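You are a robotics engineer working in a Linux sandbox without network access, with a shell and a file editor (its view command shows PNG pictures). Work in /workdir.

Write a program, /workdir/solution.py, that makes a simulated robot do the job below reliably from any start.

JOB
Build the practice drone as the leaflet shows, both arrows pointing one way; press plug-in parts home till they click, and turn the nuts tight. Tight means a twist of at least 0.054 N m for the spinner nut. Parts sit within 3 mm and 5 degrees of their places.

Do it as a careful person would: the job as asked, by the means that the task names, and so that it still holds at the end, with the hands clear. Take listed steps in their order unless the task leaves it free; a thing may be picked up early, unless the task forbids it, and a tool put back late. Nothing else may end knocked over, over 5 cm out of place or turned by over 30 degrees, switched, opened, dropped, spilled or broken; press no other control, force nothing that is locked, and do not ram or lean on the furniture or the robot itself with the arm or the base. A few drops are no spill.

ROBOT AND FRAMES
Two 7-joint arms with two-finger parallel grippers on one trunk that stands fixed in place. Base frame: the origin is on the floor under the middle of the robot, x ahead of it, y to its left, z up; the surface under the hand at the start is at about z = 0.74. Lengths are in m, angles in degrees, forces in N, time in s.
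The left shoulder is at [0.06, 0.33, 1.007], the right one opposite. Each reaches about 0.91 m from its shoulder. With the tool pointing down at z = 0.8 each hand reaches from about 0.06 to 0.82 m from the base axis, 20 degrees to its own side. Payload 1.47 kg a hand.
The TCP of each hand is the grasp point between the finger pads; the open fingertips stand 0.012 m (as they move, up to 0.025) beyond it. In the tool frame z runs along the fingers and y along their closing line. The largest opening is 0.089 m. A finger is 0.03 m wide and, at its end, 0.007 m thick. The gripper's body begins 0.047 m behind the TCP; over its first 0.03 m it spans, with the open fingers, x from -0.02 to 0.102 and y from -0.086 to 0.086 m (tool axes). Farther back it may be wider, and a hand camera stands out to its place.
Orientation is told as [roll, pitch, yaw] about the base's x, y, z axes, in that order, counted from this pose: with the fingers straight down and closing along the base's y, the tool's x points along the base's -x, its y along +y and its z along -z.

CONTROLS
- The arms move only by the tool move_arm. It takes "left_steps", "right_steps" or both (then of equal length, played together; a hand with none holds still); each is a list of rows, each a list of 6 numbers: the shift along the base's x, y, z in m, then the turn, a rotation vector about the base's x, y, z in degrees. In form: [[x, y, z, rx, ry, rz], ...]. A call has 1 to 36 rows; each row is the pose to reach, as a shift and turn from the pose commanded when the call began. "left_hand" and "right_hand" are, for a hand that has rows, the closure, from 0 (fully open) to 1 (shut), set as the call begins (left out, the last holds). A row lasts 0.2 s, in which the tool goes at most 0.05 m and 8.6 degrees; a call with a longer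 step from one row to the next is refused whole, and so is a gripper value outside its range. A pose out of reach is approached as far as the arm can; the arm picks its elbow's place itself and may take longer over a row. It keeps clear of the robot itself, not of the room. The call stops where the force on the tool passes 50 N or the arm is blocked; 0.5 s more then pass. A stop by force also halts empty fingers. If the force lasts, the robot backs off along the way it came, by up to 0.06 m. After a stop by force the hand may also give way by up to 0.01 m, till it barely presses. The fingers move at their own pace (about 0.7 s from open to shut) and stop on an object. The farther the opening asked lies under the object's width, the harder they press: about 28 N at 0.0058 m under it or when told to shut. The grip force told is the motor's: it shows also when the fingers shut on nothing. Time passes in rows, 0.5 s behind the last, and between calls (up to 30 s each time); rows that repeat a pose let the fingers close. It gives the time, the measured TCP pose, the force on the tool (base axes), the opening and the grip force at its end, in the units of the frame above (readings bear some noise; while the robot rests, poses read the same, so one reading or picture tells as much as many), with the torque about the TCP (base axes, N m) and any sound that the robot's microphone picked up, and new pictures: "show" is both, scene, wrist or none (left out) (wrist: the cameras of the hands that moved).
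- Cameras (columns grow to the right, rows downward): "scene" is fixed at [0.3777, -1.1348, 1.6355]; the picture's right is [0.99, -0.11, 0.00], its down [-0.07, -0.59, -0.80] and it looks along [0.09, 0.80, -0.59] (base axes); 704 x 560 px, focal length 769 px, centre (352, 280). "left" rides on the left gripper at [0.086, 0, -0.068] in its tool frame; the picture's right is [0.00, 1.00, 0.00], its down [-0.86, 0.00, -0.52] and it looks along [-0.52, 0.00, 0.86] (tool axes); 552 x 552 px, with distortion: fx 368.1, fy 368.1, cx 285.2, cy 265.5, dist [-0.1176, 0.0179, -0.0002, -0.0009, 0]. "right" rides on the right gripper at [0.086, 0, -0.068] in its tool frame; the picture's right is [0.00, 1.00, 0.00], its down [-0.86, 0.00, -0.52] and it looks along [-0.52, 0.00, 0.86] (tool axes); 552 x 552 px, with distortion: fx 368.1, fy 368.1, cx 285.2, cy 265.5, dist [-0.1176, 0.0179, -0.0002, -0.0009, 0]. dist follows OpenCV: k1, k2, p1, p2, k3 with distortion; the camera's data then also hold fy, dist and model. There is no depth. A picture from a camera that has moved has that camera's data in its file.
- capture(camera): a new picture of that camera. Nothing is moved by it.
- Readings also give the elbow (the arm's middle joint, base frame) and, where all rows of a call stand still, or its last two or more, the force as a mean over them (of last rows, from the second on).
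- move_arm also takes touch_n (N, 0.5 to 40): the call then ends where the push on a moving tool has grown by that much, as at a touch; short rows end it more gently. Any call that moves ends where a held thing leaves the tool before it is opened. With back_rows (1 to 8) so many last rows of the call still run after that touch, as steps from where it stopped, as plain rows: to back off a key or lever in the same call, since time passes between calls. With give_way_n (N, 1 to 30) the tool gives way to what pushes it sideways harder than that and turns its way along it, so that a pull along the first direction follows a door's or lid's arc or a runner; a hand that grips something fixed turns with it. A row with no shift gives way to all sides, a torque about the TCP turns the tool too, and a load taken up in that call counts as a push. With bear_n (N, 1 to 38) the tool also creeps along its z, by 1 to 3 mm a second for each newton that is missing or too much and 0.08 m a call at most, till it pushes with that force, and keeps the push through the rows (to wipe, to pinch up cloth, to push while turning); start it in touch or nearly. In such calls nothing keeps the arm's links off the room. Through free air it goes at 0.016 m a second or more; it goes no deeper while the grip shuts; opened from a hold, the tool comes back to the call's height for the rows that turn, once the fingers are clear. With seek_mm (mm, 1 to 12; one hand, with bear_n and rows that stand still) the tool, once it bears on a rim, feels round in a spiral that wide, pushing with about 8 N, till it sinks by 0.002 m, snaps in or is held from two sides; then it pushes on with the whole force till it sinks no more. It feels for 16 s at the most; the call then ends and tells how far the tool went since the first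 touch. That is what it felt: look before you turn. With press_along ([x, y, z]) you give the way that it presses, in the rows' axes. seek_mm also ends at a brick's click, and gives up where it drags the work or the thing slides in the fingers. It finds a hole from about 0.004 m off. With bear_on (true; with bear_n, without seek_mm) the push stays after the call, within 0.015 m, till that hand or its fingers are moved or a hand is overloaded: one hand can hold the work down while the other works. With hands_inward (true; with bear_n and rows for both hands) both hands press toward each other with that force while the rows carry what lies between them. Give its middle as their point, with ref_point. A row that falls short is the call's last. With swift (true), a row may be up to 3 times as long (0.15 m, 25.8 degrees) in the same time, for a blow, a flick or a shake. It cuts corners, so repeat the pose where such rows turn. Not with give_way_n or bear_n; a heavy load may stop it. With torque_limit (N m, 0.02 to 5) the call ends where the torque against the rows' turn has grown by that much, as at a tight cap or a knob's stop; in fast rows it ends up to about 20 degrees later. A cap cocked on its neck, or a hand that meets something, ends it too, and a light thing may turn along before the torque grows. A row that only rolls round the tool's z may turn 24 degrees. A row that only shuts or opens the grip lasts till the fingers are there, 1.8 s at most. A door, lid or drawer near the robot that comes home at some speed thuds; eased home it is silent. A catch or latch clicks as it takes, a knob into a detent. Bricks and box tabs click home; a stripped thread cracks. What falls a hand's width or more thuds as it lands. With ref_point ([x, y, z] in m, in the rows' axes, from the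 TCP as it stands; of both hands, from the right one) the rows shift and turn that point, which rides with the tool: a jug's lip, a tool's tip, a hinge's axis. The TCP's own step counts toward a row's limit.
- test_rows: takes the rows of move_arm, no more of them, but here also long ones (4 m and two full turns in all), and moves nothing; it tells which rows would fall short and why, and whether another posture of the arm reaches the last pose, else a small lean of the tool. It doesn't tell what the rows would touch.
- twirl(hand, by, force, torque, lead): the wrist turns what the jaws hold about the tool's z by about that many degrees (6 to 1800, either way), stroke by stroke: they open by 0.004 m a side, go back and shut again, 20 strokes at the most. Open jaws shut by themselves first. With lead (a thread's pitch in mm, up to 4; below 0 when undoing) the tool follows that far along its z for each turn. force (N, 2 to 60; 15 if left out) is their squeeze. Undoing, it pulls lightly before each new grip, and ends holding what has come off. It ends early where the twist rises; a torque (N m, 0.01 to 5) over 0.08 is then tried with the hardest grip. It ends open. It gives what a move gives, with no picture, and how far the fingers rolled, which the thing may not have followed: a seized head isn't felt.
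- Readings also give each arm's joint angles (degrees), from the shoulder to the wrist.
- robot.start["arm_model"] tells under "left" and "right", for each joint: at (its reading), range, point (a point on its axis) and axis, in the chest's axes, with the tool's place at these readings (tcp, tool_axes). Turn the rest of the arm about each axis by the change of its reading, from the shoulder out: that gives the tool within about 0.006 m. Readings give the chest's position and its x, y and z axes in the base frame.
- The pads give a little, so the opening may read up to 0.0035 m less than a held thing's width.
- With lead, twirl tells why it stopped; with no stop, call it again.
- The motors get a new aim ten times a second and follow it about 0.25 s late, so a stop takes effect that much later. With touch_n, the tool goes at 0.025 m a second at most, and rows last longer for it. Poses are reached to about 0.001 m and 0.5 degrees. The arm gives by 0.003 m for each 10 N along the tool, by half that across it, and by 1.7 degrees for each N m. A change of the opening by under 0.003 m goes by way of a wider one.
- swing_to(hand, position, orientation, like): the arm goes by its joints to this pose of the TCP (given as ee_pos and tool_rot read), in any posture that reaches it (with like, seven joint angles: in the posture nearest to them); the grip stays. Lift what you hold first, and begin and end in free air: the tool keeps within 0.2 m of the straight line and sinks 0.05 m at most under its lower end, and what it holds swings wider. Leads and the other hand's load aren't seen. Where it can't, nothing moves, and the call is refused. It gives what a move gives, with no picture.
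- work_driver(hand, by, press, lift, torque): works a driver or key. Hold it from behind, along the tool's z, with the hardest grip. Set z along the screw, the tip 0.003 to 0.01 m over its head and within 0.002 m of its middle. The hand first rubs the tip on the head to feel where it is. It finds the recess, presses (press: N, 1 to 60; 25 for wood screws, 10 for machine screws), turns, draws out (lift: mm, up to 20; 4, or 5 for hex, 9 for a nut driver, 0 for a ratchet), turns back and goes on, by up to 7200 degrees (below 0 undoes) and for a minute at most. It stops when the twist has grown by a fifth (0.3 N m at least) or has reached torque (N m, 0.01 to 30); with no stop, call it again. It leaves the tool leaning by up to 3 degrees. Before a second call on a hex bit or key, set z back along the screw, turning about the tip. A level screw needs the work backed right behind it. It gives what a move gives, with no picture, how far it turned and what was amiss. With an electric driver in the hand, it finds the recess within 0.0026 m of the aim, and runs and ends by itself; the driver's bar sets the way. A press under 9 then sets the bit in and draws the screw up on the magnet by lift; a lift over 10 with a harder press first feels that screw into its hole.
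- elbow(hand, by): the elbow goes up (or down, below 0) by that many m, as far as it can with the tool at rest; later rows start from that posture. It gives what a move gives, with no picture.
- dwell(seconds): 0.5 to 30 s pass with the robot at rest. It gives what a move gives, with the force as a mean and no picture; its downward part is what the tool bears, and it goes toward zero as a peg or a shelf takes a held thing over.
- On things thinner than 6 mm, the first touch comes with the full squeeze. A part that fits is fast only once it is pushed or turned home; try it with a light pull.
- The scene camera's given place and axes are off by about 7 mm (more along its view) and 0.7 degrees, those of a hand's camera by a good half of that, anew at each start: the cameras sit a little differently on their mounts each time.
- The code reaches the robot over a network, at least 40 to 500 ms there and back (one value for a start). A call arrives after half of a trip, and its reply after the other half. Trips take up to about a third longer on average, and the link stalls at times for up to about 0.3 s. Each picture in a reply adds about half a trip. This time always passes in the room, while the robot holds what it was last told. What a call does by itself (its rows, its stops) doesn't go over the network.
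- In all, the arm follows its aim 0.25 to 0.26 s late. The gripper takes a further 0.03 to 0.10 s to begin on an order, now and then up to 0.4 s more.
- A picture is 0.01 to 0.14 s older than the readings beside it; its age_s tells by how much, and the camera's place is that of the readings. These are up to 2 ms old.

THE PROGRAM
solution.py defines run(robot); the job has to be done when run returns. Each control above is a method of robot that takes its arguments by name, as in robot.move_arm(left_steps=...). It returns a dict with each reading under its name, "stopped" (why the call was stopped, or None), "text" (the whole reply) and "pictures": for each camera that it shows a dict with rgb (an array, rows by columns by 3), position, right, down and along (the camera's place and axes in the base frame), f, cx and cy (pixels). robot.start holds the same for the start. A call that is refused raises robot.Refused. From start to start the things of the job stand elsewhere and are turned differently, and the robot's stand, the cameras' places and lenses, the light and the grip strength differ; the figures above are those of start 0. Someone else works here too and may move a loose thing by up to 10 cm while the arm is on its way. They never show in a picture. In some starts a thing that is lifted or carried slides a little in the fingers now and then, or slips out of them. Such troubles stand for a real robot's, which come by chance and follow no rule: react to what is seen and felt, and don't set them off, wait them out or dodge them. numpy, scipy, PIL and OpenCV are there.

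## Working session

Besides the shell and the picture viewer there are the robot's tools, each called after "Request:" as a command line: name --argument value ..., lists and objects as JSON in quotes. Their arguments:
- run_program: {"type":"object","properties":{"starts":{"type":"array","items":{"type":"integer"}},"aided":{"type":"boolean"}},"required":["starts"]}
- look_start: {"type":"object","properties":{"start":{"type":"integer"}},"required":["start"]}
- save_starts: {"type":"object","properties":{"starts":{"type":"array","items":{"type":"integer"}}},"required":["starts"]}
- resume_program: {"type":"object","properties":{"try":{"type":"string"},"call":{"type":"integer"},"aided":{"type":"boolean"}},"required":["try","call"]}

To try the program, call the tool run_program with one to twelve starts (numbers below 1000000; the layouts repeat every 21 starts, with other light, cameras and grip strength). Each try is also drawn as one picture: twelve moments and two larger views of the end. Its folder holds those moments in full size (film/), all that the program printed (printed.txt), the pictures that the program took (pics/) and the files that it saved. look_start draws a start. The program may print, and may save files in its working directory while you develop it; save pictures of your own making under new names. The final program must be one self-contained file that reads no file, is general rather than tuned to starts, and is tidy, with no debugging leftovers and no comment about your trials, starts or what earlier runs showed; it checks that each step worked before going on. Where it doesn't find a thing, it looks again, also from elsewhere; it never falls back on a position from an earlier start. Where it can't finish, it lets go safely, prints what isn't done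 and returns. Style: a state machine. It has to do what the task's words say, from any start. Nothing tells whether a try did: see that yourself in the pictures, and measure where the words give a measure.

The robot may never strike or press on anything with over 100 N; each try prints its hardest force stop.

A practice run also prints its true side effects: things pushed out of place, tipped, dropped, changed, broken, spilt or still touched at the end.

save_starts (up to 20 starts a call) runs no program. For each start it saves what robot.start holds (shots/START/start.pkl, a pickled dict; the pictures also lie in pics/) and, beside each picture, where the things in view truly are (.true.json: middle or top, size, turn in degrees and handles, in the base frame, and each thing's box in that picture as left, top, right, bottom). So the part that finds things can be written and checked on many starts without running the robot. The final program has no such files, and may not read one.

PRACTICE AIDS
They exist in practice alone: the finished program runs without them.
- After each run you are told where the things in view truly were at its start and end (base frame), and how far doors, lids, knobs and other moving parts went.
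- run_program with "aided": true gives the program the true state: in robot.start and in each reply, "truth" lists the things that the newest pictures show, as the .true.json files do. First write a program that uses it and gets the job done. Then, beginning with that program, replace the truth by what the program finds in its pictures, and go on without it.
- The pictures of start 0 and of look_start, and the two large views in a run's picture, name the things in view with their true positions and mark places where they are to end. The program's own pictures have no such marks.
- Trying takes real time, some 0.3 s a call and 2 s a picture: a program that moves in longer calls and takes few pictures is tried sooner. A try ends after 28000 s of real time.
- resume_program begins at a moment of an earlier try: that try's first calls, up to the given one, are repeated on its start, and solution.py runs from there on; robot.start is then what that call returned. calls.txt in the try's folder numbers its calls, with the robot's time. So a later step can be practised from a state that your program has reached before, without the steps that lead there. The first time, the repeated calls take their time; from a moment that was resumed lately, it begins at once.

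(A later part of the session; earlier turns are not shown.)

```bash
cd /workdir && cat dev/x2.py; cat dev/xr.sh; cat dev/build.sh; cat dev/trace.py; cat dev/ed.py; ls runs | tail -20; tail -60 solution.py
```

```text
def _tr(arm, tag, look=True):
    if look: arm.look()
    p = place(arm.pose); s = ""
    if look:
        ts = [t for t in arm.reply["truth"] if length(np.array(t["centre"][:2]) - p[:2]) < .02 or "frame" in t["name"]]
        s = " ".join(f"{t['name'].split()[-1][0]}:" + (f"{t['centre'][0]*1e3:.0f},{t['centre'][1]*1e3:.0f}," if "frame" in t["name"] else "") + f"{t['centre'][2]*1e3:.0f}/{t['yaw']:.0f}/{t['tilt']}" for t in ts)
    print(tag, f"z{(p[2]-TABLE)/MM:.1f} y{bearing(arm.pose[:3,0]):.0f} F{arm.read('contact_force')} Tz{arm.read('torque')[2]} w{arm.opening/MM:.1f}", s, *arm.sounds); r = list(arm.sounds); arm.sounds.clear(); return r
def _roll(by, n): return [np.r_[0, 0, 0, 0, 0, by * (k + 1) / n] for k in range(n)]
#!/bin/bash
# xr.sh hand < body : an experiment for resume_program
cd /workdir; dev/build.sh 99 runs/015_start21/state_0079.pkz; cat dev/x2.py >> solution.py
cat >> solution.py <<EOT
def run(robot):
    d = _pickle.loads(_zlib.decompress(_b64.b64decode(_RESUME)))
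    for k, v in d["start"].items(): robot.start.setdefault(k, v)
    job = Job(robot); _JOB.append(job); _restore(job, d); arm = job.arm = job.arms[$1]; arm.aim = arm.pose; _N[0] = $2
    def tr(tag, look=True): return _tr(arm, f"{_N[0]} {tag}", look)
    def rel(*s, **k): arm.move(nudged(arm.aim, np.array(s, float) * [MM, MM, MM, 1, 1, 1]), **k)
EOT
sed 's/^/    /' >> solution.py; python -m py_compile solution.py
#!/bin/bash
# build.sh [stop_after] [state file]
cd /workdir; cat src/*.py dev/trace.py > solution.py
echo "_STOP_AFTER = ${1:-99}" >> solution.py
if [ -n "$2" ]; then echo "_RESUME = '$(base64 -w0 $2)'" >> solution.py; else echo "_RESUME = None" >> solution.py; fi
python -m py_compile solution.py


# ================================================================ development tracing
import time as _time, pickle as _pickle, sys as _sys, base64 as _b64, zlib as _zlib, traceback as _tb
_LOG = open("trace.txt", "w"); _N = [0, 0]; _T0 = _time.time(); _JOB = []
np.set_printoptions(suppress=True, linewidth=200)
def _log(*a): print(*a, file=_LOG, flush=True)
_print = print
def print(*a, **k):
    if "file" in k or not str(a[0]).startswith("Fitted"): _print(*a, **k)
    if "file" not in k: _print("##", *a, file=_LOG, flush=True)
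def _p(pose): return f"{((place(pose) - Z * TABLE) / MM).round(1)} y{bearing(pose[:3, 0]):.1f} t{min(tilt(pose), 180 - tilt(pose)):.1f}"
_call = Arm.call
def _traced_call(self, control, **k):
    n = len(self.sounds); _N[0] += 1
    try: r = _call(self, control, **k)
    except Setback as e:
        _N[0] -= 1; _log(f"  REFUSED {control} {e}"); raise
    o = self.reply; rows = k.get(self.hand + "_steps")
    opts = {a.replace(self.hand + "_", ""): (round(b, 2) if isinstance(b, float) else b) for a, b in k.items() if not isinstance(b, list) and a != "hand"}
    extra = {a: b for a, b in o.items() if a not in ("stopped", "text", "time_s", "pictures", "truth") and not a.startswith(("left", "right", "chest", "stopped", "heard"))}
    if control == "move_arm" and len(rows) == 5 and not np.any(rows): extra["mean"] = self.read("mean force").tolist()
    _log(f"  {_N[0]} {o['time_s']} {self.hand[0]} {control[:5]}{len(rows) if rows else ''} {opts or ''} {_p(self.pose)} F{self.read('contact_force')} w{self.opening / MM:.1f} J={self.read('joint angles')[2:].round().astype(int)}", self.sounds[n:] or "", (r or "").split("; the commanded")[0].split("hand): ")[-1], extra or "")
    if o.get("pictures"):
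        pic = dict(o["pictures"][self.hand]); pic["rgb"] = cv2.imencode(".jpg", pic["rgb"], [cv2.IMWRITE_JPEG_QUALITY, 98, cv2.IMWRITE_JPEG_SAMPLING_FACTOR, cv2.IMWRITE_JPEG_SAMPLING_FACTOR_444])[1]
        _pickle.dump(dict(n=_N[0], pic=pic, hand=self.hand, opening=self.opening, truth=o.get("truth"), state=_state(_JOB[0], False)), _VIEWS); _VIEWS.flush()
    return r
_VIEWS = open("views.pkl", "wb")
Arm.call = _traced_call
_fit = fit
def fit(views, solids, pose, *a, **k):
    r = _fit(views, solids, pose, *a, **k); who = _sys._getframe(1).f_code.co_name
    if who != "examine":
        s = step_between(pose, r.pose); _log(f"     fit/{who} {r.score:.2f} n{r.count} d{(s[:3] / MM).round(1)}{s[3:].round(1)}")
    return r
_find = find
def find(kind, *a, **k):
    r = _find(kind, *a, **k); _log(f"     find {kind.name}:", [f"{f.score:.2f} {_p(f.pose)}" for f in r]); return r
_NAMES = {k.name: k for k in KINDS}
def _state(job, full=True):
    d = dict(frame=job.frame, done=[(s.kind.name, s.seat, s.arm) for s in job.done], todo=[(s.kind.name, s.seat, s.arm) for s in job.todo],
             loose=[(p.kind.name, p.pose) for p in job.loose], part=job.loose.index(job.part) if job.part in job.loose else None, held=job.held,
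             arm=job.arms.index(job.arm), arms=[(a.lens.error, a.lens.gain, a.aim, None) for a in job.arms], n=_N[0])
    if full: d.update(ground=job.ground and job.ground.__dict__, start={k: job.arms[0].robot.start[k] for k in ("arm_model", "chest position")})
    return d
def _restore(job, d):
    job.frame, job.held = d["frame"], d["held"]
    job.done, job.todo = ([Step(_NAMES[n], s, a) for n, s, a in d[key]] for key in ("done", "todo"))
    job.loose = [Part(_NAMES[n], p) for n, p in d["loose"]]; job.arm = job.arms[d["arm"]]; _N[0] = d["n"]
    job.part = None if d["part"] is None else job.loose[d["part"]]
    for a, v in zip(job.arms, d["arms"]): a.lens.error, a.lens.gain, a.aim, a.bias = v
    if d.get("ground"): job.ground = Ground.__new__(Ground); job.ground.__dict__.update(d["ground"])
def _wrap(name):
    f = getattr(Job, name)
    def g(self, *a, **k):
        if name == "choose":
            open(f"state_{_N[0]:04d}.pkz", "wb").write(_zlib.compress(_pickle.dumps(_state(self))))
            if len(self.done) >= _STOP_AFTER: return None
        t = _time.process_time()
        if name != "make_plan": _log(f"{name} [{self.part.kind.name if self.part else ''}] real {_time.time() - _T0:.0f}")
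        r = f(self, *a, **k)
        if name == "make_plan":
            _log(f"     plan {self.errand} direct={self.direct}", r and f"{r.arm.hand} cost {r.cost:.0f} lean {r.grip.lean} w{r.grip.width / MM:.0f} from {_p(self.part.pose)} to {_p(r.goal)}", f"{_time.process_time() - t:.1f}s")
        return r
    setattr(Job, name, g)
for _name in "survey choose slide_frame search make_plan inspect grasp carry set_down line_up insert screw check recover put_back final_check reseat".split():
    if hasattr(Job, _name): _wrap(_name)
def run(robot):
    if _RESUME:
        d = _pickle.loads(_zlib.decompress(_b64.b64decode(_RESUME)))
        for k, v in d["start"].items(): robot.start.setdefault(k, v)
    job = Job(robot); _JOB.append(job)
    if _RESUME:
        _restore(job, d); job.survey = lambda: job.choose
    try: job.run()
    except Exception: print(_tb.format_exc()[-900:])
    print(f"done {len(job.done)}/16 sim {job.arm.reply['time_s']} real {_time.time() - _T0:.0f}")
import glob
def sub(a,b,n=1):
    fs=[f for f in glob.glob('/workdir/src/*.py')+['/workdir/dev/trace.py'] if a in open(f).read()]
    assert sum(open(f).read().count(a) for f in fs)==n,(a,[(f,open(f).read().count(a)) for f in fs])
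    for f in fs:
        s=open(f).read();open(f,'w').write(s.replace(a,b))
def redef(name,text,where=None):
    import re
    fs=[f for f in glob.glob('/workdir/src/*.py') if re.search(rf'^ *(def|class) {name}[(:]',open(f).read(),re.M) and (where is None or where in f)];assert len(fs)==1,(name,fs)
    L=open(fs[0]).read().split('\n');ids=[i for i,l in enumerate(L) if re.match(rf' *(def|class) {name}[(:]',l)];assert len(ids)==1,(name,ids)
    i=ids[0];ind=len(L[i])-len(L[i].lstrip());j=i+1
    while j<len(L) and (not L[j].strip() or len(L[j])-len(L[j].lstrip())>ind): j+=1
    if text:
        while not L[j-1].strip(): j-=1
    L[i:j]=text.strip('\n').split('\n') if text else []
    open(fs[0],'w').write('\n'.join(L))
014_start32
014_start33
014_start34
014_start35
015_start21
015_start22
015_start31
015_start34
016_start21
017_start22
017_start23
017_start24
017_start30
017_start32
017_start36
017_start37
017_start38
018_start21
019_start21
020_start21
    f = getattr(Job, name)
    def g(self, *a, **k):
        if name == "choose":
            open(f"state_{_N[0]:04d}.pkz", "wb").write(_zlib.compress(_pickle.dumps(_state(self))))
            if len(self.done) >= _STOP_AFTER: return None
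        t = _time.process_time()
        if name != "make_plan": _log(f"{name} [{self.part.kind.name if self.part else ''}] real {_time.time() - _T0:.0f}")
        r = f(self, *a, **k)
        if name == "make_plan":
            _log(f"     plan {self.errand} direct={self.direct}", r and f"{r.arm.hand} cost {r.cost:.0f} lean {r.grip.lean} w{r.grip.width / MM:.0f} from {_p(self.part.pose)} to {_p(r.goal)}", f"{_time.process_time() - t:.1f}s")
        return r
    setattr(Job, name, g)
for _name in "survey choose slide_frame search make_plan inspect grasp carry set_down line_up insert screw check recover put_back final_check reseat".split():
    if hasattr(Job, _name): _wrap(_name)
def run(robot):
    if _RESUME:
        d = _pickle.loads(_zlib.decompress(_b64.b64decode(_RESUME)))
        for k, v in d["start"].items(): robot.start.setdefault(k, v)
    job = Job(robot); _JOB.append(job)
    if _RESUME:
        _restore(job, d); job.survey = lambda: job.choose
    try: job.run()
    except Exception: print(_tb.format_exc()[-900:])
    print(f"done {len(job.done)}/16 sim {job.arm.reply['time_s']} real {_time.time() - _T0:.0f}")
_STOP_AFTER = 99
_RESUME = 'eJzs3QV01WfWv33c3d3dXc/ewd0digUIToDg7sGCRnCX4la8QNDi1kJx9xaXQou9VGje/zM1Cs197pzrs9Z3pk9yGn7kAnaTmWfNwHD+NxKH+kU/v0w+4Vt6uXfw8PNJ4NmtQ6deOZo07+jlkaNDt/Zd27h7ebn38vOJ1sTLo3lHzy5dvbo17+rn6+cT/pdX+vlE9Gzx60t8/SqGGuZXMnQzv+F+NfwyVQxdMVzFcN5+rcP7hG/RtVcnj5//pjAtC/mNHPHr+8P6hHb4ValSpcLbd375l4qhuvo1G1ly4ORcF0ptePsgsG+dGxvbxxgUGOo3G1ZtSRpj9hW3397uNum3171//7Et8zo0qDTbLdQfeui2ouyV3vFW3PqT9we9zu/dY/iEa9HR08OvkZ9PuK4dW3R89xeZfGK3bN+mVeuuqd59Hrp6dWzf3sPLr3W41hF//mm3jvz//qRjv/tpvP9wf/3DBf2w7/9qyaOvKzeLtehPfxr1Cq/d133brH/006gy3M8nQnN3z47vUpl41o0phn1ffePMf/ysEZu5d+3q4fXfPOxvDxP4Z6/70IeN7OXRIlWHjl07/rtfB2Pjve2dLuOXgf/3w7//q/G/vv+T/DrwCfvuWd/9xvSJ2srLw8Pz45/a7f/+KP/JU4f/5Wl/fu4ozdp38/iIx/7jxwp63R/H+JePHe7nh/35qaP18mjfvmOPj3/uP/1F8kmfO8Kvj/vLk7t7dvXw9HRP1cG9S9f/5Hdjuy1dfROFW/9Jnvzn340xm7V3b94uVSevjp08/vWfzR/7e7LpjWNpzv244h89dOvCw/1aNzbxi/mDnrLiu89trI5e7p6tPD7NJ/df/9HxQY9d4t0nt4OJ33Ef9JS1fv4juUunNp6eHl6pPLv9u99pH/uLdrJnnCHbD6z+579o+5qo/0FPWeLfPuXH/tb6oKes+JFP+a9/jX7QU777NerhE759x45dfv7n4Uytk/zVE18sG7D2euhTbsljHl3b4Py933+Eq3NrzfHLefb92wPfv+79+8vP8nuxO8n5P33iD/ln93ePkuWvntEtMFSi8103Bm7LsSPDiLNBXz9c6lf0/Mq619x+e7vb+9e9f3+/zdlC3/Pc96meMc9fPePWcSvb+Xjfd1vbtN/5F3m/+f3H9DnQLM++dt++f7vb+9e9f3+JvW+/Dxfv4if5GujdoxT9q2csOn92lSJvH7iVPVguxsYUPr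8/Y/GUHv5rulxwc/v17W7vX/f+/VcrZk3wRd0rn+oZS/3VMx7PuvbIqonX3apWrF9i5uDbvz/j7cu1wm8pdu39293ev+79+/M2eBjQdemxT/WMlf/qGctFzt97Tq57bk29EtfcVfjs78/YYWDYdMsmnnFr8uvb3d6/7v37j2250fhoy2uf6hn/+louKvp95p/uu327caBn7ujHfn/G5yUCt5W9eP39293ev+79+z1Xbdw98fHJP33GNyd63smQ+/YneUbfGeOfx3n3Y2csWGbS1f/fMwb6ThgcufP19293e/+69+8vMbfKzvMVz3yqZ/zLf6RrXK3gypRv7rud/vzopVAXjv7+jG+3TpvnH+6626lf3+72/nXv35/9RIushRecD5ZnvLl8bN0Z737slgt9qjY8GfSM4aeVcfOfdM2t1a9vd3v/uvfv/6zng1very99qmes81fPWDPyiXJ13v2ZcqLY6g0Po4/6/WMOulLF7/7cs+/fHvj+de/fX3LqV5FGTgj68/T//th1YmRfM+PBP/49k+avnjHpkiezGt2+6eYxrfjRF3Vv/v5jFtz0snhsv1tuLX99u9v7171//8WOlXyaHTj7p8/4gb+v//KfMPadr3HK94sHbn0P+nl16bzj9x+zRq4BE++7n3r/drf3r3v//gHD9tyNtvFUsDxjs0tNU335ruGubSnHxJgy8PeP6d/FfXrejhffvz3w/evev3/U6DspO6f6+lO1/stnvFyjeppD9x+4ZZuuob7zW/X7xyyWsGHtMynOvH974PvXvX9/lGT16+W/vylYPo/xDsVJv/GnB26t471808997u8/5uWlYWo/XXDm/dvd3r/u/fuLlDiTbVb/P/8m34c9o4dPuE7uXl39qviEa+3RvsW7fw/r7tXBr2Ion3Dv/r3Lz/+Imel/fxYRh/3ycyhU6puynmE3Pwp85nawYt8BUbdf6zK9S4fztwN37sqbtcnFQ4F5CmSL+XDpocAUS0ov8b+93a3xm4u1j2WfHfjLP8n+z0cN++tHTVQi+YniyU88cpPH+9KOczx2u3hAh58I98Ttj/+uoM9okykr51bJsN+twbGG1ao3feA2s+CLSvGqzHF4/fyP13Ou/P72314X2KjK84gXtvbZkqrI//u9jYgN4+XNsHCO47fPVGDLX9z/R5/R/32+CL/+rHKFSjUlQYEh4haqyt7GFY/ndgtVbcT6ac0zBXolbzPM89gyt6xDjjbYf3lwYL8q13Nkc5v5y0fr6vcXn/zT30fo/kXLr91+evx2xbPN+wKb+Oc7n+BysmIZ29VIVCPz2cDC/b65OTXml4GbQme/XeDMnMDCSeKH3xB6wZ885vtP/olIB2XMqrtucc6X7ZRyxz231omPR6y19/7ffvIPFx3Qcubsm26Hfv33wJNjw26b/WzylpQ/fxc3xcnf3/7b6wJP/fb+vL+49vsv///7yT986Gd/9w2tv/3kFyuztOCDnIGh5t1Z3nJ76sBQkS7uPRAqt9u3LcpOaXxufOBlv0Ov01zd79blwOdPO/ps/u2T7+ET2tOvYlWfCK28OnbzbOH38382E7Zrx07/+32BysPCVt4V+t2nIoZPmGa5////qUrfP/pPVUpUzRvhr39CAAAAAAAAAAAAAAAAAAAAAAAAAAAAAAAAAAAAAAAAAAAAAAAAAAAAAAAAAAAAAAAAAAAAAAAAAAAAAAAAAAAAAAAAAAAAAAAAAAAAAAAAAAAAAAAACAlCuyLTn/RPyfTnMqQhof1IaD8SWo+E9iOh/UhoPxJaj4T2I6H9SGg/ElqPhPYjof1IaD0S2o+E9iOh/UhoPRLaj4T2I6H9SGg9EtqPhNYjofVIaD0SWo+E1iOh9UhoPRJaj4TWI6H1SGg9ElqPhNYjofVIaD0SWo+E1iOh9UhoPRJaj4TWI6H1SGg9ElqPhNYjofVIaD8SWo+E1iOh9UhoPRJaj4TWI6H1SGg9ElqPhNYjofVIaD0SWo+E1iOh9UhoPRJaj4TWI6H1SGg9ElqPhNYjofVIaD0SWo+E1iOh9UhoPRJaj4TWI6H1SGg9ElqPgtYjofVIaD0SWo+E1iOh9UhoPRJaj4TWI6H1SGg9ElqPhNYjofVIaD0SWo+E1iOh9UhoPxJaj4TWI6H1SGg9ElqPhNYjofVIaD0SWo+E1iOh9UhoPRJaj4TWI6H1SGg9ElqPhNYjofVIaD0SWo+E1iOh9UhoPRJaj4TWI6H1SGg9ElqPhNYjofVIaD0SWo+E1iOh9UhoPRJaj4TWI6H1SGg9ElqPhNYjofVIaD0SWo+E1iOh9UhoPRJaj4TWI6H1SGg/ElqPhNYjofVIaD0SWo+E1iOh9UhoPRJaj4TWI6H1SGg9ElqPhNYjofVIaD0SWo+E1iOh9U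hoPRJaj4TWI6H1SGg9ElqPhNYjofVIaD0SWo+E1iOh9UhoPRJaj4TWI6H1SGg9ElqPhNYjofVIaD0SWo+E1iOh9UhoPRJaj4TWI6H1SGg9ElqPhNYjofVIaD8SWo+E1iOh9UhoPRJaj4TWI6H1SGg9ElqPhNYjofVIaD0SWo+E1iOh9UhoPRJaj4TWI6H1SGg9ElqPhNYjofVIaD0SWo+E1iOh9UhoPRJaj4TWI6H1SGg9ElqPhNYjofVIaD0SWo+E1iOh9UhoPRJaj4TWI6H1SGg9ElqPhNYjofVIaD0SWo+E1iOh9UhoPRJaj4TWI6H1SGg9ElqPhNYjofVIaD0SWo+E1iOh9UhoPRJaj4TWI6H1SGg9ElqPhNYjofVIaD0SWo+E1iOh9UhoPRJaj4TWI6H1SGg9ElqPhNYjofVIaD0SWo+E1iOh9UhoPRJaj4TWI6H1SGg9ElqPhNYjofVIaD0SWo+E1iOh9UhoPRJaj4TWI6H1SGg9ElqPhNYjofVIaD0SWo+E1iOh9UhoPRJaj4TWI6H1SGg9ElqPhNYjofVIaD0SWo+E1iOh9UhoPRJaj4TWI6H1SGg9ElqPhNYjofVIaD0SWo+E1iOh9UhoPRJaj4TWI6H1SGg9ElqPhNYjofVIaD0SWo+E1iOh9UhoPRJaj4TWI6H1SGg9ElqPhNYjofVIaD0SWo+E1iOh9UhoPRJaj4TWI6H1SGg9ElqPhNYjofVIaD0SWo+E1iOh9UhoPRJaj4TWI6H1SGg9ElqPhNYjofVIaD0SWo+E1iOh9UhoPRJaj4TWI6H1SGg9ElqPhNYjofVIaD0SWo+E1iOh9UhoPRJaj4TWI6H1SGg9ElqPhNYjofVIaD0SWo+E1iOh9UhoPRJaj4TWI6H1SGg9ElqPhNYjofVIaD0SWo+E1iOh9UhoPRJaj4TWI6H1SGg9ElqPhNYjofVIaD0SWo+E1iOh9UhoPRJaj4TWI6H1SGg9ElqPhNYjofVIaD0SWo+E1iOh9UhoPRJaj4TWI6H1SGg9ElqPhNYjofVIaD0SWo+E1iOh9UhoPRJaj4TWI6H1SGg9ElqPhNYjofVIaD0SWo+E1iOh9UhoPRJaj4TWI6H1SGg9ElqPhNYjofVIaD0SWo+E1iOh9UhoPRJaj4TWI6H1SGg9ElqPhNYjofVIaD0SWo+E1iOh9UhoPRJaj4TWI6H1SGg9ElqPhNYjofVIaD0SWo+E1iOh9UhoPRJaj4TWI6H1SGg9ElqPhNYjofVIaD0SWo+E1iOh9UhoPRJaj4TWI6H1SGg9ElqPhNYjofVIaD0SWo+E1iOh9UhoPRJaj4TWI6H1SGg9ElqPhNYjofVIaD0SWo+E1iOh9UhoPRJaj4TWI6H1SGg9ElqPhNYjofVIaD0SWo+E1iOh9UhoPRJaj4TWI6H1SGg9ElqPhNYjofVIaD0SWo+E1iOh9UhoPRJaj4TWI6H1SGg9ElqPhNYjofVIaD0SWo+E1iOh9UhoPRJaj4TWI6H1SGg9ElqPhNYjofVIaD0SWo+E1iOh9UhoPRJaj4TWI6H1SGg9ElqPhNYjofVIaD0SWo+E1iOh9UhoPRJaj4TWI6H1SGg9ElqPhNYjofVIaD0SWo+E1iOh9UhoPRJaj4TWI6H1SGg9ElqPhNYjofVIaD0SWo+E1iOh9UhoPRJaj4TWI6H1SGg9ElqPhNYjofVIaD0SWo+E1iOh9UhoPRJaj4TW+08T0jA4kNB6JLQeCa1HQuuR0HoktB4JrUdC65HQeiS0HgmtR0LrkdB6JLQeCa1HQuuR0HoktB4JrUdC65HQeiS03n+bkIbBgITWI6H1SGg9ElqPhNYjofVIaD0SWu8/TkjD/x4JrUd<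 truncated 72016 characters >AgtdWUPntBmoRX0A3LJYTX9x60liylZwu7aWk3sdo3qhzdCjkGr2YeZckTjwlk/a3FKD1lQ6u64GJR3vh+R1BZH4RRf/+/bFsmDSMxwzASa8h8I9XxPtSVRQsHYYBu7Wx9rI+LF6PxCUBU4TIA+1GY1DhbAPFMAdszh4Pu9kTcLPZAzEnvcD/0A8N34MwXDoEu7Uj4GITg4d+8UhOToZIVTrmr5iBWXez8eBlLrS+5iOpdxH29S+B8NAyuA6vwLxRVXgypgZ6TnVI827AoZA/byf8S1c5J8M7rAu7NpbZf81d5Bf35Yk42TgoUN0aPbovNpr0Yl0o42IgnRwZR33HZZNhRjF5raum7DuzaEW/xXR29Cr6FNdMQ5buIKvLByhC4CTVGF2k7aGtdHfWAxI4+YK0v7eRm/Z3gm5PnLcVwJQAYXxJEUNptQTkV8mg+cBA2LQOxfU2JUSJqqOHqibqSBfqHobYGW2E8YVmuLfAHInbLCF43hZzn43teJQzDg50g4fhJDwf64OMKQHonzEFS+tDYbQuEiePTIPfnQS8/5yC/H4ZKKvLwpWFOVBYm4fw7QXYdLgIP86XwPZ2GaqeV+DGpyqo8NciWrweWwc1gk+D9x3IupDpjFgXdm28zq8rZFhX2JvuP5MmvXFqlLFuFJ3sZ0sD4idSyOUQ2myUQnyOeaSRWUZO6+so6e5cmtd/GR0as5ZexG8miWW7yeTKYfLvc4YKjK/Q2rDbdGn2Y2o/+ZqUfnwie51ftG09P8Ye64M7d0UQ91UcAhJSmDVcDtqWg7HPWwFuCSp4UqaBtGVaENujh0VXRmDkG2Mc60PwURiNN8bWyHWxh0y4I1bluIDmuOPcJk9MOeWLzw8DUfpjKobKhKNZJxrWtnG47p+EyJQ09KjOxAm3bEgG5sI3Kh/LUwvxNr8YpjWlyJtfjjOrKiG7tRqBB2ux+mw9PrZ2nvtR1oVMZ8PmaNfG6/y6Qp4ZxSJ08sUgGjBei0I2cNQi4Ug9E33J+WoUzTfJpE+OhTRkRiVZbWikiHsLqEZiBW2z3EB3EraRQNM+0r56jNwEz1O6yXVaHH6Pjs95Rm9PvSPZn19pgSwfDPR644idEDwD++JVan9k1UhDavUALD84BKY3FXHmgyoC+w7HR1UdFMEAgyeOwvoYU1gWoWOnG9Oxz9l07HIOHXvc+I4dzrVjf5uIsSO8cXucP+KmTkbvzBDMaoiA1voY7DsaD9e7yXj8JR27BbPQRzoHzop5mK1dgIcmRdCxKUHyhDLs96uASEQV3JNrMD+3Dk8rG2Aw98+8H/1LVzorwxtsdnZtvM6vK2QaUtqfWl4pUk9nA3JuHkPzpVzpZdJkMrkeT4eG5NCL8SXUP6uGjDfOJv/7i6lAcjWttdpElxJ3UnvTQVK6dpLshS7RNNOb1BjxkPbMfUkPT38gkV/facDMnli7QQAWx4Vx8Z4YQr5J4JuELCo0B0HRSh6bfZRhl6iOm+WaiGnSBf9eQzRcNcLwt2YdXWbR0WNWHR1m19Ff4zq6y7mjt9w6OmsSDrf4wPN0AF4+moKsn6GQlI1Ck24sTO0ScTogFYGpGfh2LAtWl3NQcS8PV18VQPFbESIEStEiUY6fQythp1mNGqNatFrWQ9W5ETE+vO9AXnVLVzsv889jc7Pr4nV2XSnT+W/U6aWLMZm02FGhjCddTgkj5dZU2jY0n+44lZNAdj1pN88jtwfLKF1qHS223kLHk/bQ2+VHSPb6GSLhqzTF7A6VRj6h5nlv6PqZz9TxWNTK9YK6viB22ItifFA/3EuTQmKtHATXDMbcQwrQvaWCgx814CGmjWdq+sgwH4l+k0ywdBrBqHg0Ti6yht8Oe7y/4Ij8Fy4Y0MsDawZ7wXykHy46BiE4OBjfMsNR3hgNxQ1xaDmWBLt7aWj9mtnx97ORXZ/b8Yx8SK0r7HhOMVYcKe14VjnM7lR2PK8aZz/XdjyzAUH9/tyd8C9d7bzMP4/Nza6L19l11Uxj5fxpT1oMid6aQWvli+iScxW1Z88kpU0Lyf7hCpomvZEabLbT7uT99HDFcRK5cZ4MRG6QJ3efsqKe0/L57+nM2W+UlsUHsVm9sWijEEae6Itj9/vDp10abyQHIldrKGSslbDSVw2UNBznKnQwZbkBPu8dhdJrphj6DmgWsoS1ki2um45FpKsTfkW4ojZvItTmeWPHZn84npmMe49DkPArAoJy0zBHLwG69ik4EDgdmpSFBPsc7HHPg2BQASZEF2FOWgkeFZRBt7YCqQuqcGB1DUS31cHjUAMWnPtzu7CrnZfhDTY3uy5eZ9fVM01/k0OLFUrpuEstvcmZQzItS4geraYpMi1UaruLmlMO0fWVp6hH6y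VSF71F4+kRJUa/orkLPtKBcz/oYw9+FA3og8EGIljvII4xkyVxJV0WYXWD8GONPKoOK0Pltjq2ftLEWHE93FYfgTgLY/T25DAr1gJaJVbYu9gOrjvH4fFFZ6S9dEPf3p5YNMQXI0YF4tj4qfAOCcObGVHImRkL6Y2JWHk8Fdz9DIT+yOro0ly0S+d39GkhKnWKOzq1FEq25R29Wokt/tUd3VoL+5T6jn5txK0q3ncg60KmM2Nzs+vidXbdKdOHufNJZHMTGTxeR56yWynLbi8tTz1KZ1adpY+tV2lQ37s0Bk8pLOYtVS38QjdDeyAmuxd6zhZEQ7Mohp3sh90PpOD8XQ4PpYYgWVsRIjaqmO83DAbJ2jhcqY9JK0bi5T4TzLhOkHw/Gk3CNjBVdsBps/EIdJuAD5EeKMr3wqD5fli3JQhjzgbj8pNwhPWIwXe5eFTpJ0PZIR1bg2Zg2e5svDmeC5Mr+ci5X4hTr4sh014K/z4VWClZhTb5GpBWHQqMG3DO6s/dCf/SFc/M/PPY3OyaeJ1bd850vNwOSrA/QHPSTtCB1Rfo2c0b1E/sARmZvyC/aW2Uv6idPJ7x4RmfADIGCqOfoRiWjpWA0RQZnJw+EH71Q/F+rRLyj6hB7s5wrPmsA/N+hrioYYTg0Wb45mmO8jhLKJbaomXJWNjtckLrJVdEv5qIngI+qB8agGFGU7DLKRTOoZF4kDUNybMSINycgvknpnfslFm4n5HTsVfmIamhoGO3LILQ+pKO/bIM845WdOyYVdC7W9OxZ9bh0JeGjl2T9x3IupDp7Njc7Jp4ndufkunWNZfp9q1b1Fv8MWlZvCbX2E+UtvgnnQvjx5ScPvg8WwSlm8Qx9JQkNj6UhfWPQbgmrYBIHRX8stFArb8W1FL0sKNqBBxXGuPefg4JNywg2GaFOSL20FFxxAHOBe7u7ngW5YnpBb7otyAQS7ZOhdG5MJx4GgU/vji8G5CEPIM0yI3NxBX9bMgjF2EO+djkUYgfQcWwiSlFVXo5bhRWQrmuGlELa7F1TT34tv+5v1P4L13xzMw/j83NronXuf1pmX4Vf0YKo9+RbdxX2nq+B8Y+74XbPYUQO6gveo/oj5njpKE1dQD2ZgyBa4MiHq9TRdrRYeh7VxuLvuhjRP9RODrMFN5jgNdeY5ATbwPpMgesXDoe3O4JOHfZA5Nfe+GzgD9K5CdjiHEINjpHwCosBtey4xExOxm/mtNRc3IGJN9nw/dnLpqEC/BWpgimyiXI1S3DabMKyNpVIdCtBqsC6vAhsgFI/bPvR//SVc/N/LPY3Ox6eJ3Zn56p/oSeOBwugEm5wng5RwwzWiQgeVoGTY8GwvTnUJyWUUagrjo+2GqiMEAXg1INsa7aCGNWmeHyAXOEtVrie5stqkTHQVnVGVvJDQ4ek3Ar2gexhQHotXAKZm4Lheb5SOx9Ng0Teibi8cBUpBpmQKApC87NOZi9Jw8PThRA+2oRkh+UYP+bMgh/r4CbYDXmS9XiqUI99LUbkW7C+w7kdad01XMz/yw2N7seXmfGMv3ffRshhXJHOSgED0ZLpgJsG1XQul4D0ce00POeHuq/jsAwCRPsGk5wthyNB97WSE6wh3C5I+Ytc4H+HnccuuKJSW988aJPEGYoBEPCJBxNLtEwCY/D6ZwkBMxJQ9umTFgGZ6M8LhdXM/OhWFqI8MZitCwpxc/15bDbVYnqY9VovVQL1Xv1iH7F7kf/0lXPzfyz2NzsenidGcv0/2zO4yHQ+aWIA7JqcNcbjmd2OpgeaIB+aaOwpMYUo1YDJw6Oge9NG7z74IC8vk6QU3PFakyE+URvXIjxR3DRZHxdGIKy7RFQuBCDTc/jYcufghuDpsNoYBay1XJwwiAPUuYF8BtbhBUTS/BuchnMplUgf3oVzhTVQK6+DkGLGrBmLbsf/UtXPjvzz2Fzs+vhdWYs0//auQ2amHxcF5/uGaLkmxGGSHLYqGkBKysrXPOxQ0TiOPwqd0ZNkxvU9k7C9qs+GPc2AHcFpyJeMQx9TKMwe0IsdCISsT83Fe5zM5BwIwt7HudAsC0PLr8KMEekGI9kS6GjUo4UvUoc4Kohal8Ld/d6LAhsxLMo3ndgZ+iTrnx25p/D5mbXwuu8WKb//8QGjUSvdBPMrCVorhmNvYesMeGWPR5/dESq2ASIqntgobkXDCf54ei0IHgVB+P1onBk74iG9MU4rHiRBK5XOs4OnoGNs7PR3pQL6035qNhbiGsni6F0rRSRD8ux+W0lfn2vhr1QHWqlG3BTke2E/9LVz8/8M9jc7Fp4nRfL9L9HQsocy7QsYWJti1O+YxGQ5IS2ClcULp+Igfu8se6aP0a/m4zLQqEIVYpEu+k0VLomQCkyBVvypmPZ+Cy89sqBcUgecu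ILcGpGEaTLSuA/swwrl1bg/YYqcLtrUHC8DucuN2DAfdaF/9LVz8/8M9jc7Fp4nRfL9N/jxidnRIu7g0/DE/UWvtDwDMTO2KlwKgnD/cVRSNoZC6FLiZj3MhV6vTNxXywbWoNykaiej72GhRCyKMaEcaWYO6kcj6dUQi+2GqkZtThYXI++DexnZv5XXf38zD+Dzc2ug9dZsUz//dJXeEF8vx8WXw/CqPfBOC4cAV/lGLw1i0eeWzJko9KxOn8G5M9mI6w1F81P8vG9rRA2PUpQJVqG63IVUFatQpR+DbZSHXo4NMDBg+2E/6vu8A7M34/Nza6D11mxTP9+VqWRuLpkGsJ3JeDnpRRUv5oOidws+FTmoGlOHt4uL4BJSxFy95Xg9KkyyF6vQMCjKqx6V4MPP+pAwo0olOF9B3amHukO78D8/djc7Dp4nRXL9J/ziEtCinsaRKMz4WyZjVlOuXjgnQ/t0EIkJxRjX1YphMvL4TarEvOWVePJxlro76lH+onOcz/K62/4L93lPZi/F5ubXQevs2KZ8kY5fw6uiOdBYXABwjWK0DKiBD8symDrWIFqzyq0Tq2BSlwdojMbsK2E3Y/+R93lPZi/F5ubXQOvc2KZ8p7vzQIsf1qEdx9KYMZXjry+lTgzoBpyarUINKjHajTiowPvO7CzdUh3eQ/m78XmZtfA65xYpp1Lyv5y7D9dCZEb1XB/XIsF7+vx9GfnuR/tTB3SXd6D+Xuxudk18DonlmnnVdNUh5vNDVDby+5H/6Pu9C7M34vNza6B1zmxTLsGXndgZ+uP7vQuzN+Lzc3Oj9cZsUy7HtaD/1N3ex/m78PmZufH64xYnl0b68Lu8z7M34fNzs6P1xmxPLuPP6kH/9Id34n5e7DZ2bnxOh+WZ/fFurBrvhPz92Czs3PjdT4szz8D68Ku807M34PNzs6N1/mwLP883ak3WBcyv4vNz86N1/mwLJmujHUh87vY/Oy8eJ0Ny5Lp6lgXMr+Lzc/Oi9fZsCyZro51IfO72PzsvHidDcuR6epYFzK/i83QzonXubAcme6AdSHzu9gM7Zx4nQvLkekOWBcyv4vN0M6J17mwHJnugHUh87vYDO2ceJ0Ly5HpDlgXMr+LzdDOh9eZsAyZ7oJ1IfO72BztfHidCcuQ6S5YFzK/i83RzofXmbAMme6CdSHzu9gc7Xx4nQnLkOkuWBcyv4vN0c6F13mw/JjuhHUh87vYLO1ceJ0Hy4/pTlgXMr+LzdLOhdd5sPyY7oR1IfO72CztPHidBcuP6W5YFzK/i83SzoPXWbDsmO6GdSHzu9g87Tx4nQXLjuluWBcyv4vN086D11mw7JjuhnUh87vYPO0ceJ0Dy47pjlgXMr+LzdPOgdc5sNyY7oh1IfO72EztHHidA8uN6Y5YFzK/i81U3uN1Biw3prtiXcj8LjZTeY/XGbDcmO6KdSHzu9hM5T1eZ8AyY7or1oXM72Jzlfd4nQHLjOmuWBcyv4vNVd7i9fdnmTHdGetC5nexucpbvP7+LC+mO2NdyPwuNlt5i9ffn+XFdGesC5nfxWYrb/H6+7O8mO6MdSHzu9hs5R1ef3uWFdPdsS5kfhebr7zD62/PsmK6O9aFzO9i85V3eP3tWVZMd8e6kPldbL7yDq+/PcuK6e5YFzK/i81X3uD1d2c5MX8C1oXM72Izljd4/d1ZTsyfhHUh819hM5Y3eP3dWU7Mv0NX65iuck7mn8dmLG/w+ruzjJj/V/+O+8eu0Im8OB/zz2Nzljd4/d1ZRsz/i39XD/K6czrruZh/HpuzvMHr784yYv67/o4e5HXvdMYzMf8sNmf/ebz+5iwj5r/j7+xA1j0Mr7E5+8/j9Tf/H+3cD4ykZ10H8J2211K0SASxiLZi1NRCtaHInyKdEwIjhbPSC6KBa3O9bnt3ufbOu22oNUpDLFq4UIPb2p5EmhYMSEBMVIg27IWCGAliaaGVQi2lEdumCAUUDURnd3b3nT/vzM3OvO/7m2ffzyf50d2Z2Xnffb77vN+Zuz3kw0ZV1YP6kCiutdWLXnP5sBFV96A+JIJrbfWi11w+bERUF+pDquRaW73oNZcNGxHZhfqQqrjeVit6vWXDRkT3oC6kKq631Ypeb9kwrugO1IVUyfW2WtHrLRfGFd2BupAqueZWK3q95cI4ovtPF1I119xqRa+3XBhHdP/pQqrmmlut6PWWC+OI7j9dSNVcc6sTvdYyYVzR/acPqZrrbnWi11omjCu6+3QhVXPdrU70WsuEcUV3ny6kaq671Ylea3kwruju04VUzbW3OtFrLQ/GFd19upCqufZWI3qd5cFGRHefLqRqrr3ViF5nebAR0d2nC4ngulu+6I6TBxsR3X26EDan6J7ThWxEdPfpQticontOF7IR0d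2nC2Fziu45PchGRHefLoTNKbrrdCEbFd1/uhA2n+iu04VsVHT/6ULYfKK7Tg8yiegO1IWwuUT3nS5kUtE9qAth84juO13INPQgUITovtOFTEsPAtOK7js9yLT0IDCt6M7ThRRBDwLTiO48XUiR9CAwiejO04OUQQcCk4juP11IWXQgMCk9CAC9dCEA9NKDANBLDwIAAAAAAAAAAAAAAAAAAAAAAAAAAAAAAAAAAAAAAAAAAAAAAAAAAAAAAAAAAAAAwOZx5JZbzpt0os8dACY1Tf/pRABSVnQH6kQAUlJ2D+pEAGZZlT2oDwGYNRE9qAsBmAVRHagPAZgV0T2oDwGIFN1/+hCASNG9pxMBiBbdd/oQgEjRPacLAYgW3XO6EIBI0R2nCwGIFt1xuhCAaNEdpwsBiBbdcboQgGjRHacLAYgW3XG6EIBo0R2nCwGIFt1xuhCAaNEdpwsBiBbdcboQgGjRHacLAYgW3XG6EIBo0R2nCwGIFt1xuhCAaNEdpwsBiBbdcboQgGjRHacLAZgF0T2nCwGIFt1zuhCAWRDddboQgFkQ3Xe6EIBZEN15uhCAWRDde7oQgGjRvacLAZgF0d2nCwGYFdEdqAsBmAXRPagLAZgFuhAAOnQhAMT0YfT3DADD6EIA6NCFANChCwGgQxcCQIcuBIBi+jD6ewCAIuhCABikCwGgQxcCwOg+jD43AKiCLgQAAAAAAAAAAAAAAAAAAAAAAAAAAAAAAAAAAAAAAAAAAAAAAAAAAAAAAAAAAAAAAAAAAAAAAAAAAAAAAAAAAAAAAAAAAAAAAAAAAAAAAAAAAAAAAAAAAAAAAAAAAAAAAAAAAAAAAAAAAAAAAAAAAAAAAAAAAGbNkVueed7yRJ9HXa2tvwwAqtF93e2f6HOrq1GZyAVgOse6xrrmzoaN5mSMMaa8ie6EuorO3RhjTDbRnVBX0bkbY4zJJroT6io6d2OMMdlEd0JdRedujDEmm+hOqKvo3I0xxmQT3Ql1FZ27McaYbKI7oa6iczfGGJNNdCfUVXTuxhhjsonuhLqKzt0YY0w20Z1QV9G5G2OMySa6E+oqOndjjDHZRHdCXUXnbowxJpvoTqir6NyNMcZkE90JdRWduzHGmGyiO6GuonM3xhiTTXQn1FV07sYYY7KJ7oS6is7dGGNMNtGdUFfRuRtjjMkmuhPqKjp3Y4wx2UR3Ql1F526MMSab6E6oq+jcjTHGZBPdCXUVnbsxxphsojuhrqJzN8YYk010J9RVdO7GGGOyie6EuorO3RhjTDbRnVBX0bkbY4zJJroT6io6d2OMMdlEd0JdRedujDEmm+hOqKvo3I0xxmQT3Ql1FZ27McaYbKI7oa6iczfGGJNNdCfUVXTuxhhjsonuhLqKzt0YY0w20Z1QV9G5G2OMyebG56xenBcXFi85vOXg/qsu3724+4TdJ7167rrF3Sf/weKFi2e8urHtuuO33dl46+Le1zTm5q5/2QXnnBhaJAAAAAAAAAAAAAAAAAAAAAAAAAAAAAAAAAAAAAAAAAAAAAAAAAAAAAAAAAAAAAAAAAAAAAAAAAAAAAAAAAAAAAAAAAAAAAAAAAAAAAAAAAAAAAAAAAAAAAAAAAAAAAAAAAAAAAAAAAAAAAAAAAAAAABAn0b0CQAAABDIu8LENZZFnwSTa6yKPg8mJ8LkiTB9IkzfGBEu3y/lGXasBL3kSV2jIcOkNXpEnw0b12jIMHEiTJ4IkyfC5IkwfSJMnm2YPBEmT4Tpy01QkikRYfpcR9MnwvSJcFOQYPIkOMNEkzz7K2Xt6LxMSVpj+S26DFPWyU2EyRNhypaDcyFN2EpwEkyZP/vcBESYvlEJNtYeUO0psTGdhEYnKMKZNiIeF9nUrUcnwlRlyckwUY2cj0iKTZi8rghlmKj1XxkVYZoac+svSEWYqK4ERZioxvqvZUSfCVNouI6mT4IA1ITGS55XLYkb791fo/ML/BWcDxs1zt/N+zv8mTZGNH5fcbYdK5lGn+rOjDGNDKY/PxHOpFG55EQowxkkws0sL0IZpkWEyRNh8kSYOgkmT4Tpk2HqvKlInwiTJ8LkiTB5IkyeCJMnweSJMHkiTJ8EkyfBTUCCCThGNBKcfcJJnA2WOgmmT4TpE2H6JAgAAFSi0fMfZlnXG0VvGQEAAAAAAAAAAAAAAAAAAAAAAAAAAAAAAAAAAAAAAAAAAAAAAAAAAAAAAAAAAAAAAAAAAAAAAAAAAAAAAAAAAAAAAAAAAAAAAAAAAAAAAAAAAAAAAAAAAAAAAAAAAAAAAAAAAABqotHo/G+X5c+Dz4oN68mP9PTvQbswNY3GQIYiTIwIE9ewC1MnwuT1R+hNRWoGEhRhakSYPBEmbzDChgiTkpOgCNMiwuSJMH0iTJ4Ik+dNRf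KqjXDt+bNDMb2cBMuNsNF7zLIOVSsDCZYcYd6+ZzqVLWd+glIsQP9KlrWiwyMU47T6FrH6CEs8aD1UtQ3swJIMrmNJK+oqWpLqllGEJclZx/J24fAcyzlkPVQW4foxRFiwnIUsM8JhG7GUQ9ZEzkqWGuGwC6kQJ5azGyIitA8nlreQpazmyk4TYQnyVrK0CEduxTIOWgP5K1lOhKMOKsKJVRdh11uW/PxEOJnqVrN7l9mBBQqJMD9BMU4m/6JWZoT5PzRzIpxUZRGOrsKV24s/aC1UH2H+EedEOKHc9aw8wrmV+hXhZCqMUBeWYshVrfjVzIIamqAIJ1N1hEN+ZuZswonlL2g5EQ6z+ojCj1kTFUU4KkHX0SnlLqgIkzIbEUpwGnlbotxj2ITF613O4iMcYxOKcDq9AVYc4ervtBV8yLrp24QRERZ8xLrp34RFR3iMBBs24bR6WqlzS0kHGLIHRTidhghT1/PLneu3FXuI3mvm4FVUhFPq2xJzRUc4ehNKcGp5i1l6hAO3FnrAusld3nKPkPP3ToUesG5y1rfgFR11+RTh9PLXtdgjDB4p759TMaH8vVHsEUYeTYRTyl3PcnbhkKOJcErlL2ljZIRzXb8ZxUSqiDDvaF2vYyQ4nUojzD2QTTil4Aj7H8HGlR5hY1SEA49g4/IDLDTCEcfqfwQTyN+CpUQ4bKuLcDplR9idVLbJRVik3KtbJREOPIIJlR7hsH8Ps/6Iwg5WX6VH2PvH2q6jJRjYHIWt6mCAA79pIcIilB1hrvVHFHWsulvbH6ufFfq0o0JsiLAwPUtZTYR+/bBQff1U6LMOyc8/SitWX0EV+6xDd6AIi9L3CqOqCDuPKOhQNde/rgVGODcsx/UjF3SoestZ2cKeePAIfREWc6S6G1zaoiP0F/blytkfhUW4foTuvl0LUIQFybvElbAL57o3XbYLizlQveVd4Ypa2UbXC88hijlQvZUa4aijiLAoJa6sX+OuRJkrO0aEhRyn5nLXVYQpKXUXjjpM59ZCjlNzURH2P4CJlRhhzr+H6fsTdREWoZoIs6fteX4RFqHMCAeP0fVLiXMSLMaQBEuKcK53F4qwCNVGuH4hXb25iKMw5I1hIc+cc4i57gRFWJCyIsyeJn+LS7AweVfRQiJc33EiLFl5EXb/veBAgiIs1MASF3QhXX3q3G0owdmXvW7Jv5SKcNb1F9/AtVqEs26wYvNf1TCzcl/JSDApa6+M8vMTYRIaOS9GRZgeCaZPhGlrdP3/W3S9jvFqJh1ZHa5+thZh8Hkxnp73FHn/gIoU9F49RZigIW8qRJgQCSZPeskbfEs45y+aUmMTbgq9AcoRAAAAAAAAAAAAAAAAAAAAAAAAAAAAAAAAAAAAAAAAAAAAAAAAAAAAAAAAAAAAAAAAAAAAAAAAAAAAAAAAAAAAAAAAAAAAAAAAAAAAAAAAAAAAoHI3PvWkzgeLC4uXXHV4y6GFnQcXFn938YzDJ+88eMXFV+y/dH7fyqcn7Ju/rHPHcTsXFncsntHaeuFtN7zxjO/c2Tr60nO/0vrQ03+ndfT8/e0bPn5Da+tF91yzfFPr6AvftXzDG1tbtz+7/Xn7xqOX3Hjg9nuf/NL5w1sO7rzy8vnlp1p+tqPzD66cR2vr6gfzK7fumFu9dce1XbfmP/ZJa4+97NZjPvb1R9ceu3XUY9tneWD/nisX1s6y+aGPvvax6077aKv5+dOWPzq9tbaQ8+PcfdO+b5/+7LPe1Gp++YkfvvfQqd9rNf9lx64/nF/8y87df3XXr77kM7/4vlbzSysPe16redcbXn/eB15wTefu+44cd9XPvPIHWs27T/yvxVceekv7q//i0o9/94V/M9bdX2p/+Ne3Pb9965s//c5zf+5TreYnHj3/8I+85ub2N3nCzqv3HFr7HtdOOftg6Rvd38TXl8/8136lfXI/9D8HW694cd/3eLRz0NbSA6c/8fA73nawtfTY42cc/trxH+7c/a8X/dmznnTkuFbz0T9971e3//dnW0v3rZ7G8t1Lj9709zd/6qH2uT945i1nf+yUx1vNz3zhRW/9zfO/0/nqB2/9o7MePOVZreZjK+vy1Fbzx17w0GM//vKzOl+9+kn2QXPtzOcPn3ho355L51e+y+s75g8fv7DrwOKQ1Xn7F1/7zH8+6eL5wycv7N+/7+KdV8+vr9DaerSWtl6y7XPffP/31g/YOY21W9eO3nuWzfWTWz/d9bNs78CDey7fvbLR9r6pMTe3stFed057wxx4T+voi76/sndaR1919vJ/f6u9LXas3nLOrs5jtm5/5Ja2I62jO+c7G23vb3eeZ4Z32d63ZKe4voeWRm+xIXe/r/2j+YxvnNRa+vJxD8zd9ZEfbSf6f3/y0wvbb+jc/ZFrn3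/FJ7/w4tbS/Rec8vvbGi9p/xT/+5F7nvtL7+7cfe8jKz/TraVP333nzqdtvaDV/NyNj3zlw9ffOtbd9y//6G5tn9onr7l630/tfnKr+Y+fWP4p/277O3x79h0ObrBm9wZb+s8H9nzwZXf+U/tkn3PcD77q7y7q/Q6Xbn/Ht7btfcZpraUvfn3X6W87+fhW8/HGue+8fcv2zt0PbVv5rNX8j1P/eOGOvW9uNe+55/vf+ttX3NY5x699/rLP/vITT2s1H17+kp89tbX0D8s/hM99b+erH+5sxvZXL++6b3+ztXThljsat1/5C52v/o3lp/y9/20tnfP+M89+3fN2dv3o7l3sfIdrm2vvTas/vs373/WUj/3be7Z2LcufX3zfBz/w7l+f33tztirrm6p55tq2WD1a59Bn9m3p9XM45pldddXhp+zaPX9o4ScP7D+0Z2HP/itX9vy1a6vfdbX4iad/9Y6739D+ip//f9t9qBs='

def _tr(arm, tag, look=True):
    if look: arm.look()
    p = place(arm.pose); s = ""
    if look:
        ts = [t for t in arm.reply["truth"] if length(np.array(t["centre"][:2]) - p[:2]) < .02 or "frame" in t["name"]]
        s = " ".join(f"{t['name'].split()[-1][0]}:" + (f"{t['centre'][0]*1e3:.0f},{t['centre'][1]*1e3:.0f}," if "frame" in t["name"] else "") + f"{t['centre'][2]*1e3:.0f}/{t['yaw']:.0f}/{t['tilt']}" for t in ts)
    print(tag, f"z{(p[2]-TABLE)/MM:.1f} y{bearing(arm.pose[:3,0]):.0f} F{arm.read('contact_force')} Tz{arm.read('torque')[2]} w{arm.opening/MM:.1f}", s, *arm.sounds); r = list(arm.sounds); arm.sounds.clear(); return r
def _roll(by, n): return [np.r_[0, 0, 0, 0, 0, by * (k + 1) / n] for k in range(n)]
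def run(robot):
    d = _pickle.loads(_zlib.decompress(_b64.b64decode(_RESUME)))
    for k, v in d["start"].items(): robot.start.setdefault(k, v)
    job = Job(robot); _JOB.append(job); _restore(job, d); arm = job.arm = job.arms[1]; arm.aim = arm.pose; _N[0] = 85
    def tr(tag, look=True): return _tr(arm, f"{_N[0]} {tag}", look)
    def rel(*s, **k): arm.move(nudged(arm.aim, np.array(s, float) * [MM, MM, MM, 1, 1, 1]), **k)
    def twirl(by):
        st = arm.call("twirl", hand=arm.hand, by=by, force=20, torque=TORQUE if by > 0 else .2, lead=PITCH * np.sign(by)) or ""; arm.aim = arm.pose
        tr(f"twirl {arm.reply.get('fingers rolled')} {st[4:10]}", "twist" in st); return st
    start = arm.pose
    arm.press(8, seek_mm=2); tr("seek")
    for i in range(5):
        for _ in range(8):
            if "twist" in twirl(900): break
        base = moved_to(start, np.r_[place(arm.pose)[:2], TABLE + .0985])
        arm.move(base); arm.stay(3, opening=0); rel(0, 0, 0, 0, 0, 3.5); tr("back")
        if i == 0:
            arm.press(12); tr("press nut"); arm.move(raised(arm.aim, 3 * MM))
        arm.stay(3, opening=.020)
        arm.move(nudged(base, np.r_[0, 0, 0, 0, 0, [-30, -30, 15, 60, -30][i]])); tr("open")
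        arm.press(10); tr("press tips"); print([l for l in arm.reply["text"].split("\n") if not l.startswith(("left", "right", "chest"))][1:])
        arm.move(raised(arm.aim, 12 * MM), fast=3 * MM); tr("up"); arm.move(base); arm.stay(3, opening=0); rel(0, 0, 5, 0, 0, 0, fast=MM); f = arm.weigh(); tr(f"pull {f}")
        arm.move(base, fast=MM); arm.stay(3, opening=.024)
        arm.move(nudged(base, np.r_[0, 0, 0, 0, 0, -100])); arm.stay(3, opening=0); arm.move(nudged(base, np.r_[0, 0, .5 * MM, 0, 0, 120])); arm.stay(3, opening=.024); tr("undone")
        arm.move(base)
```

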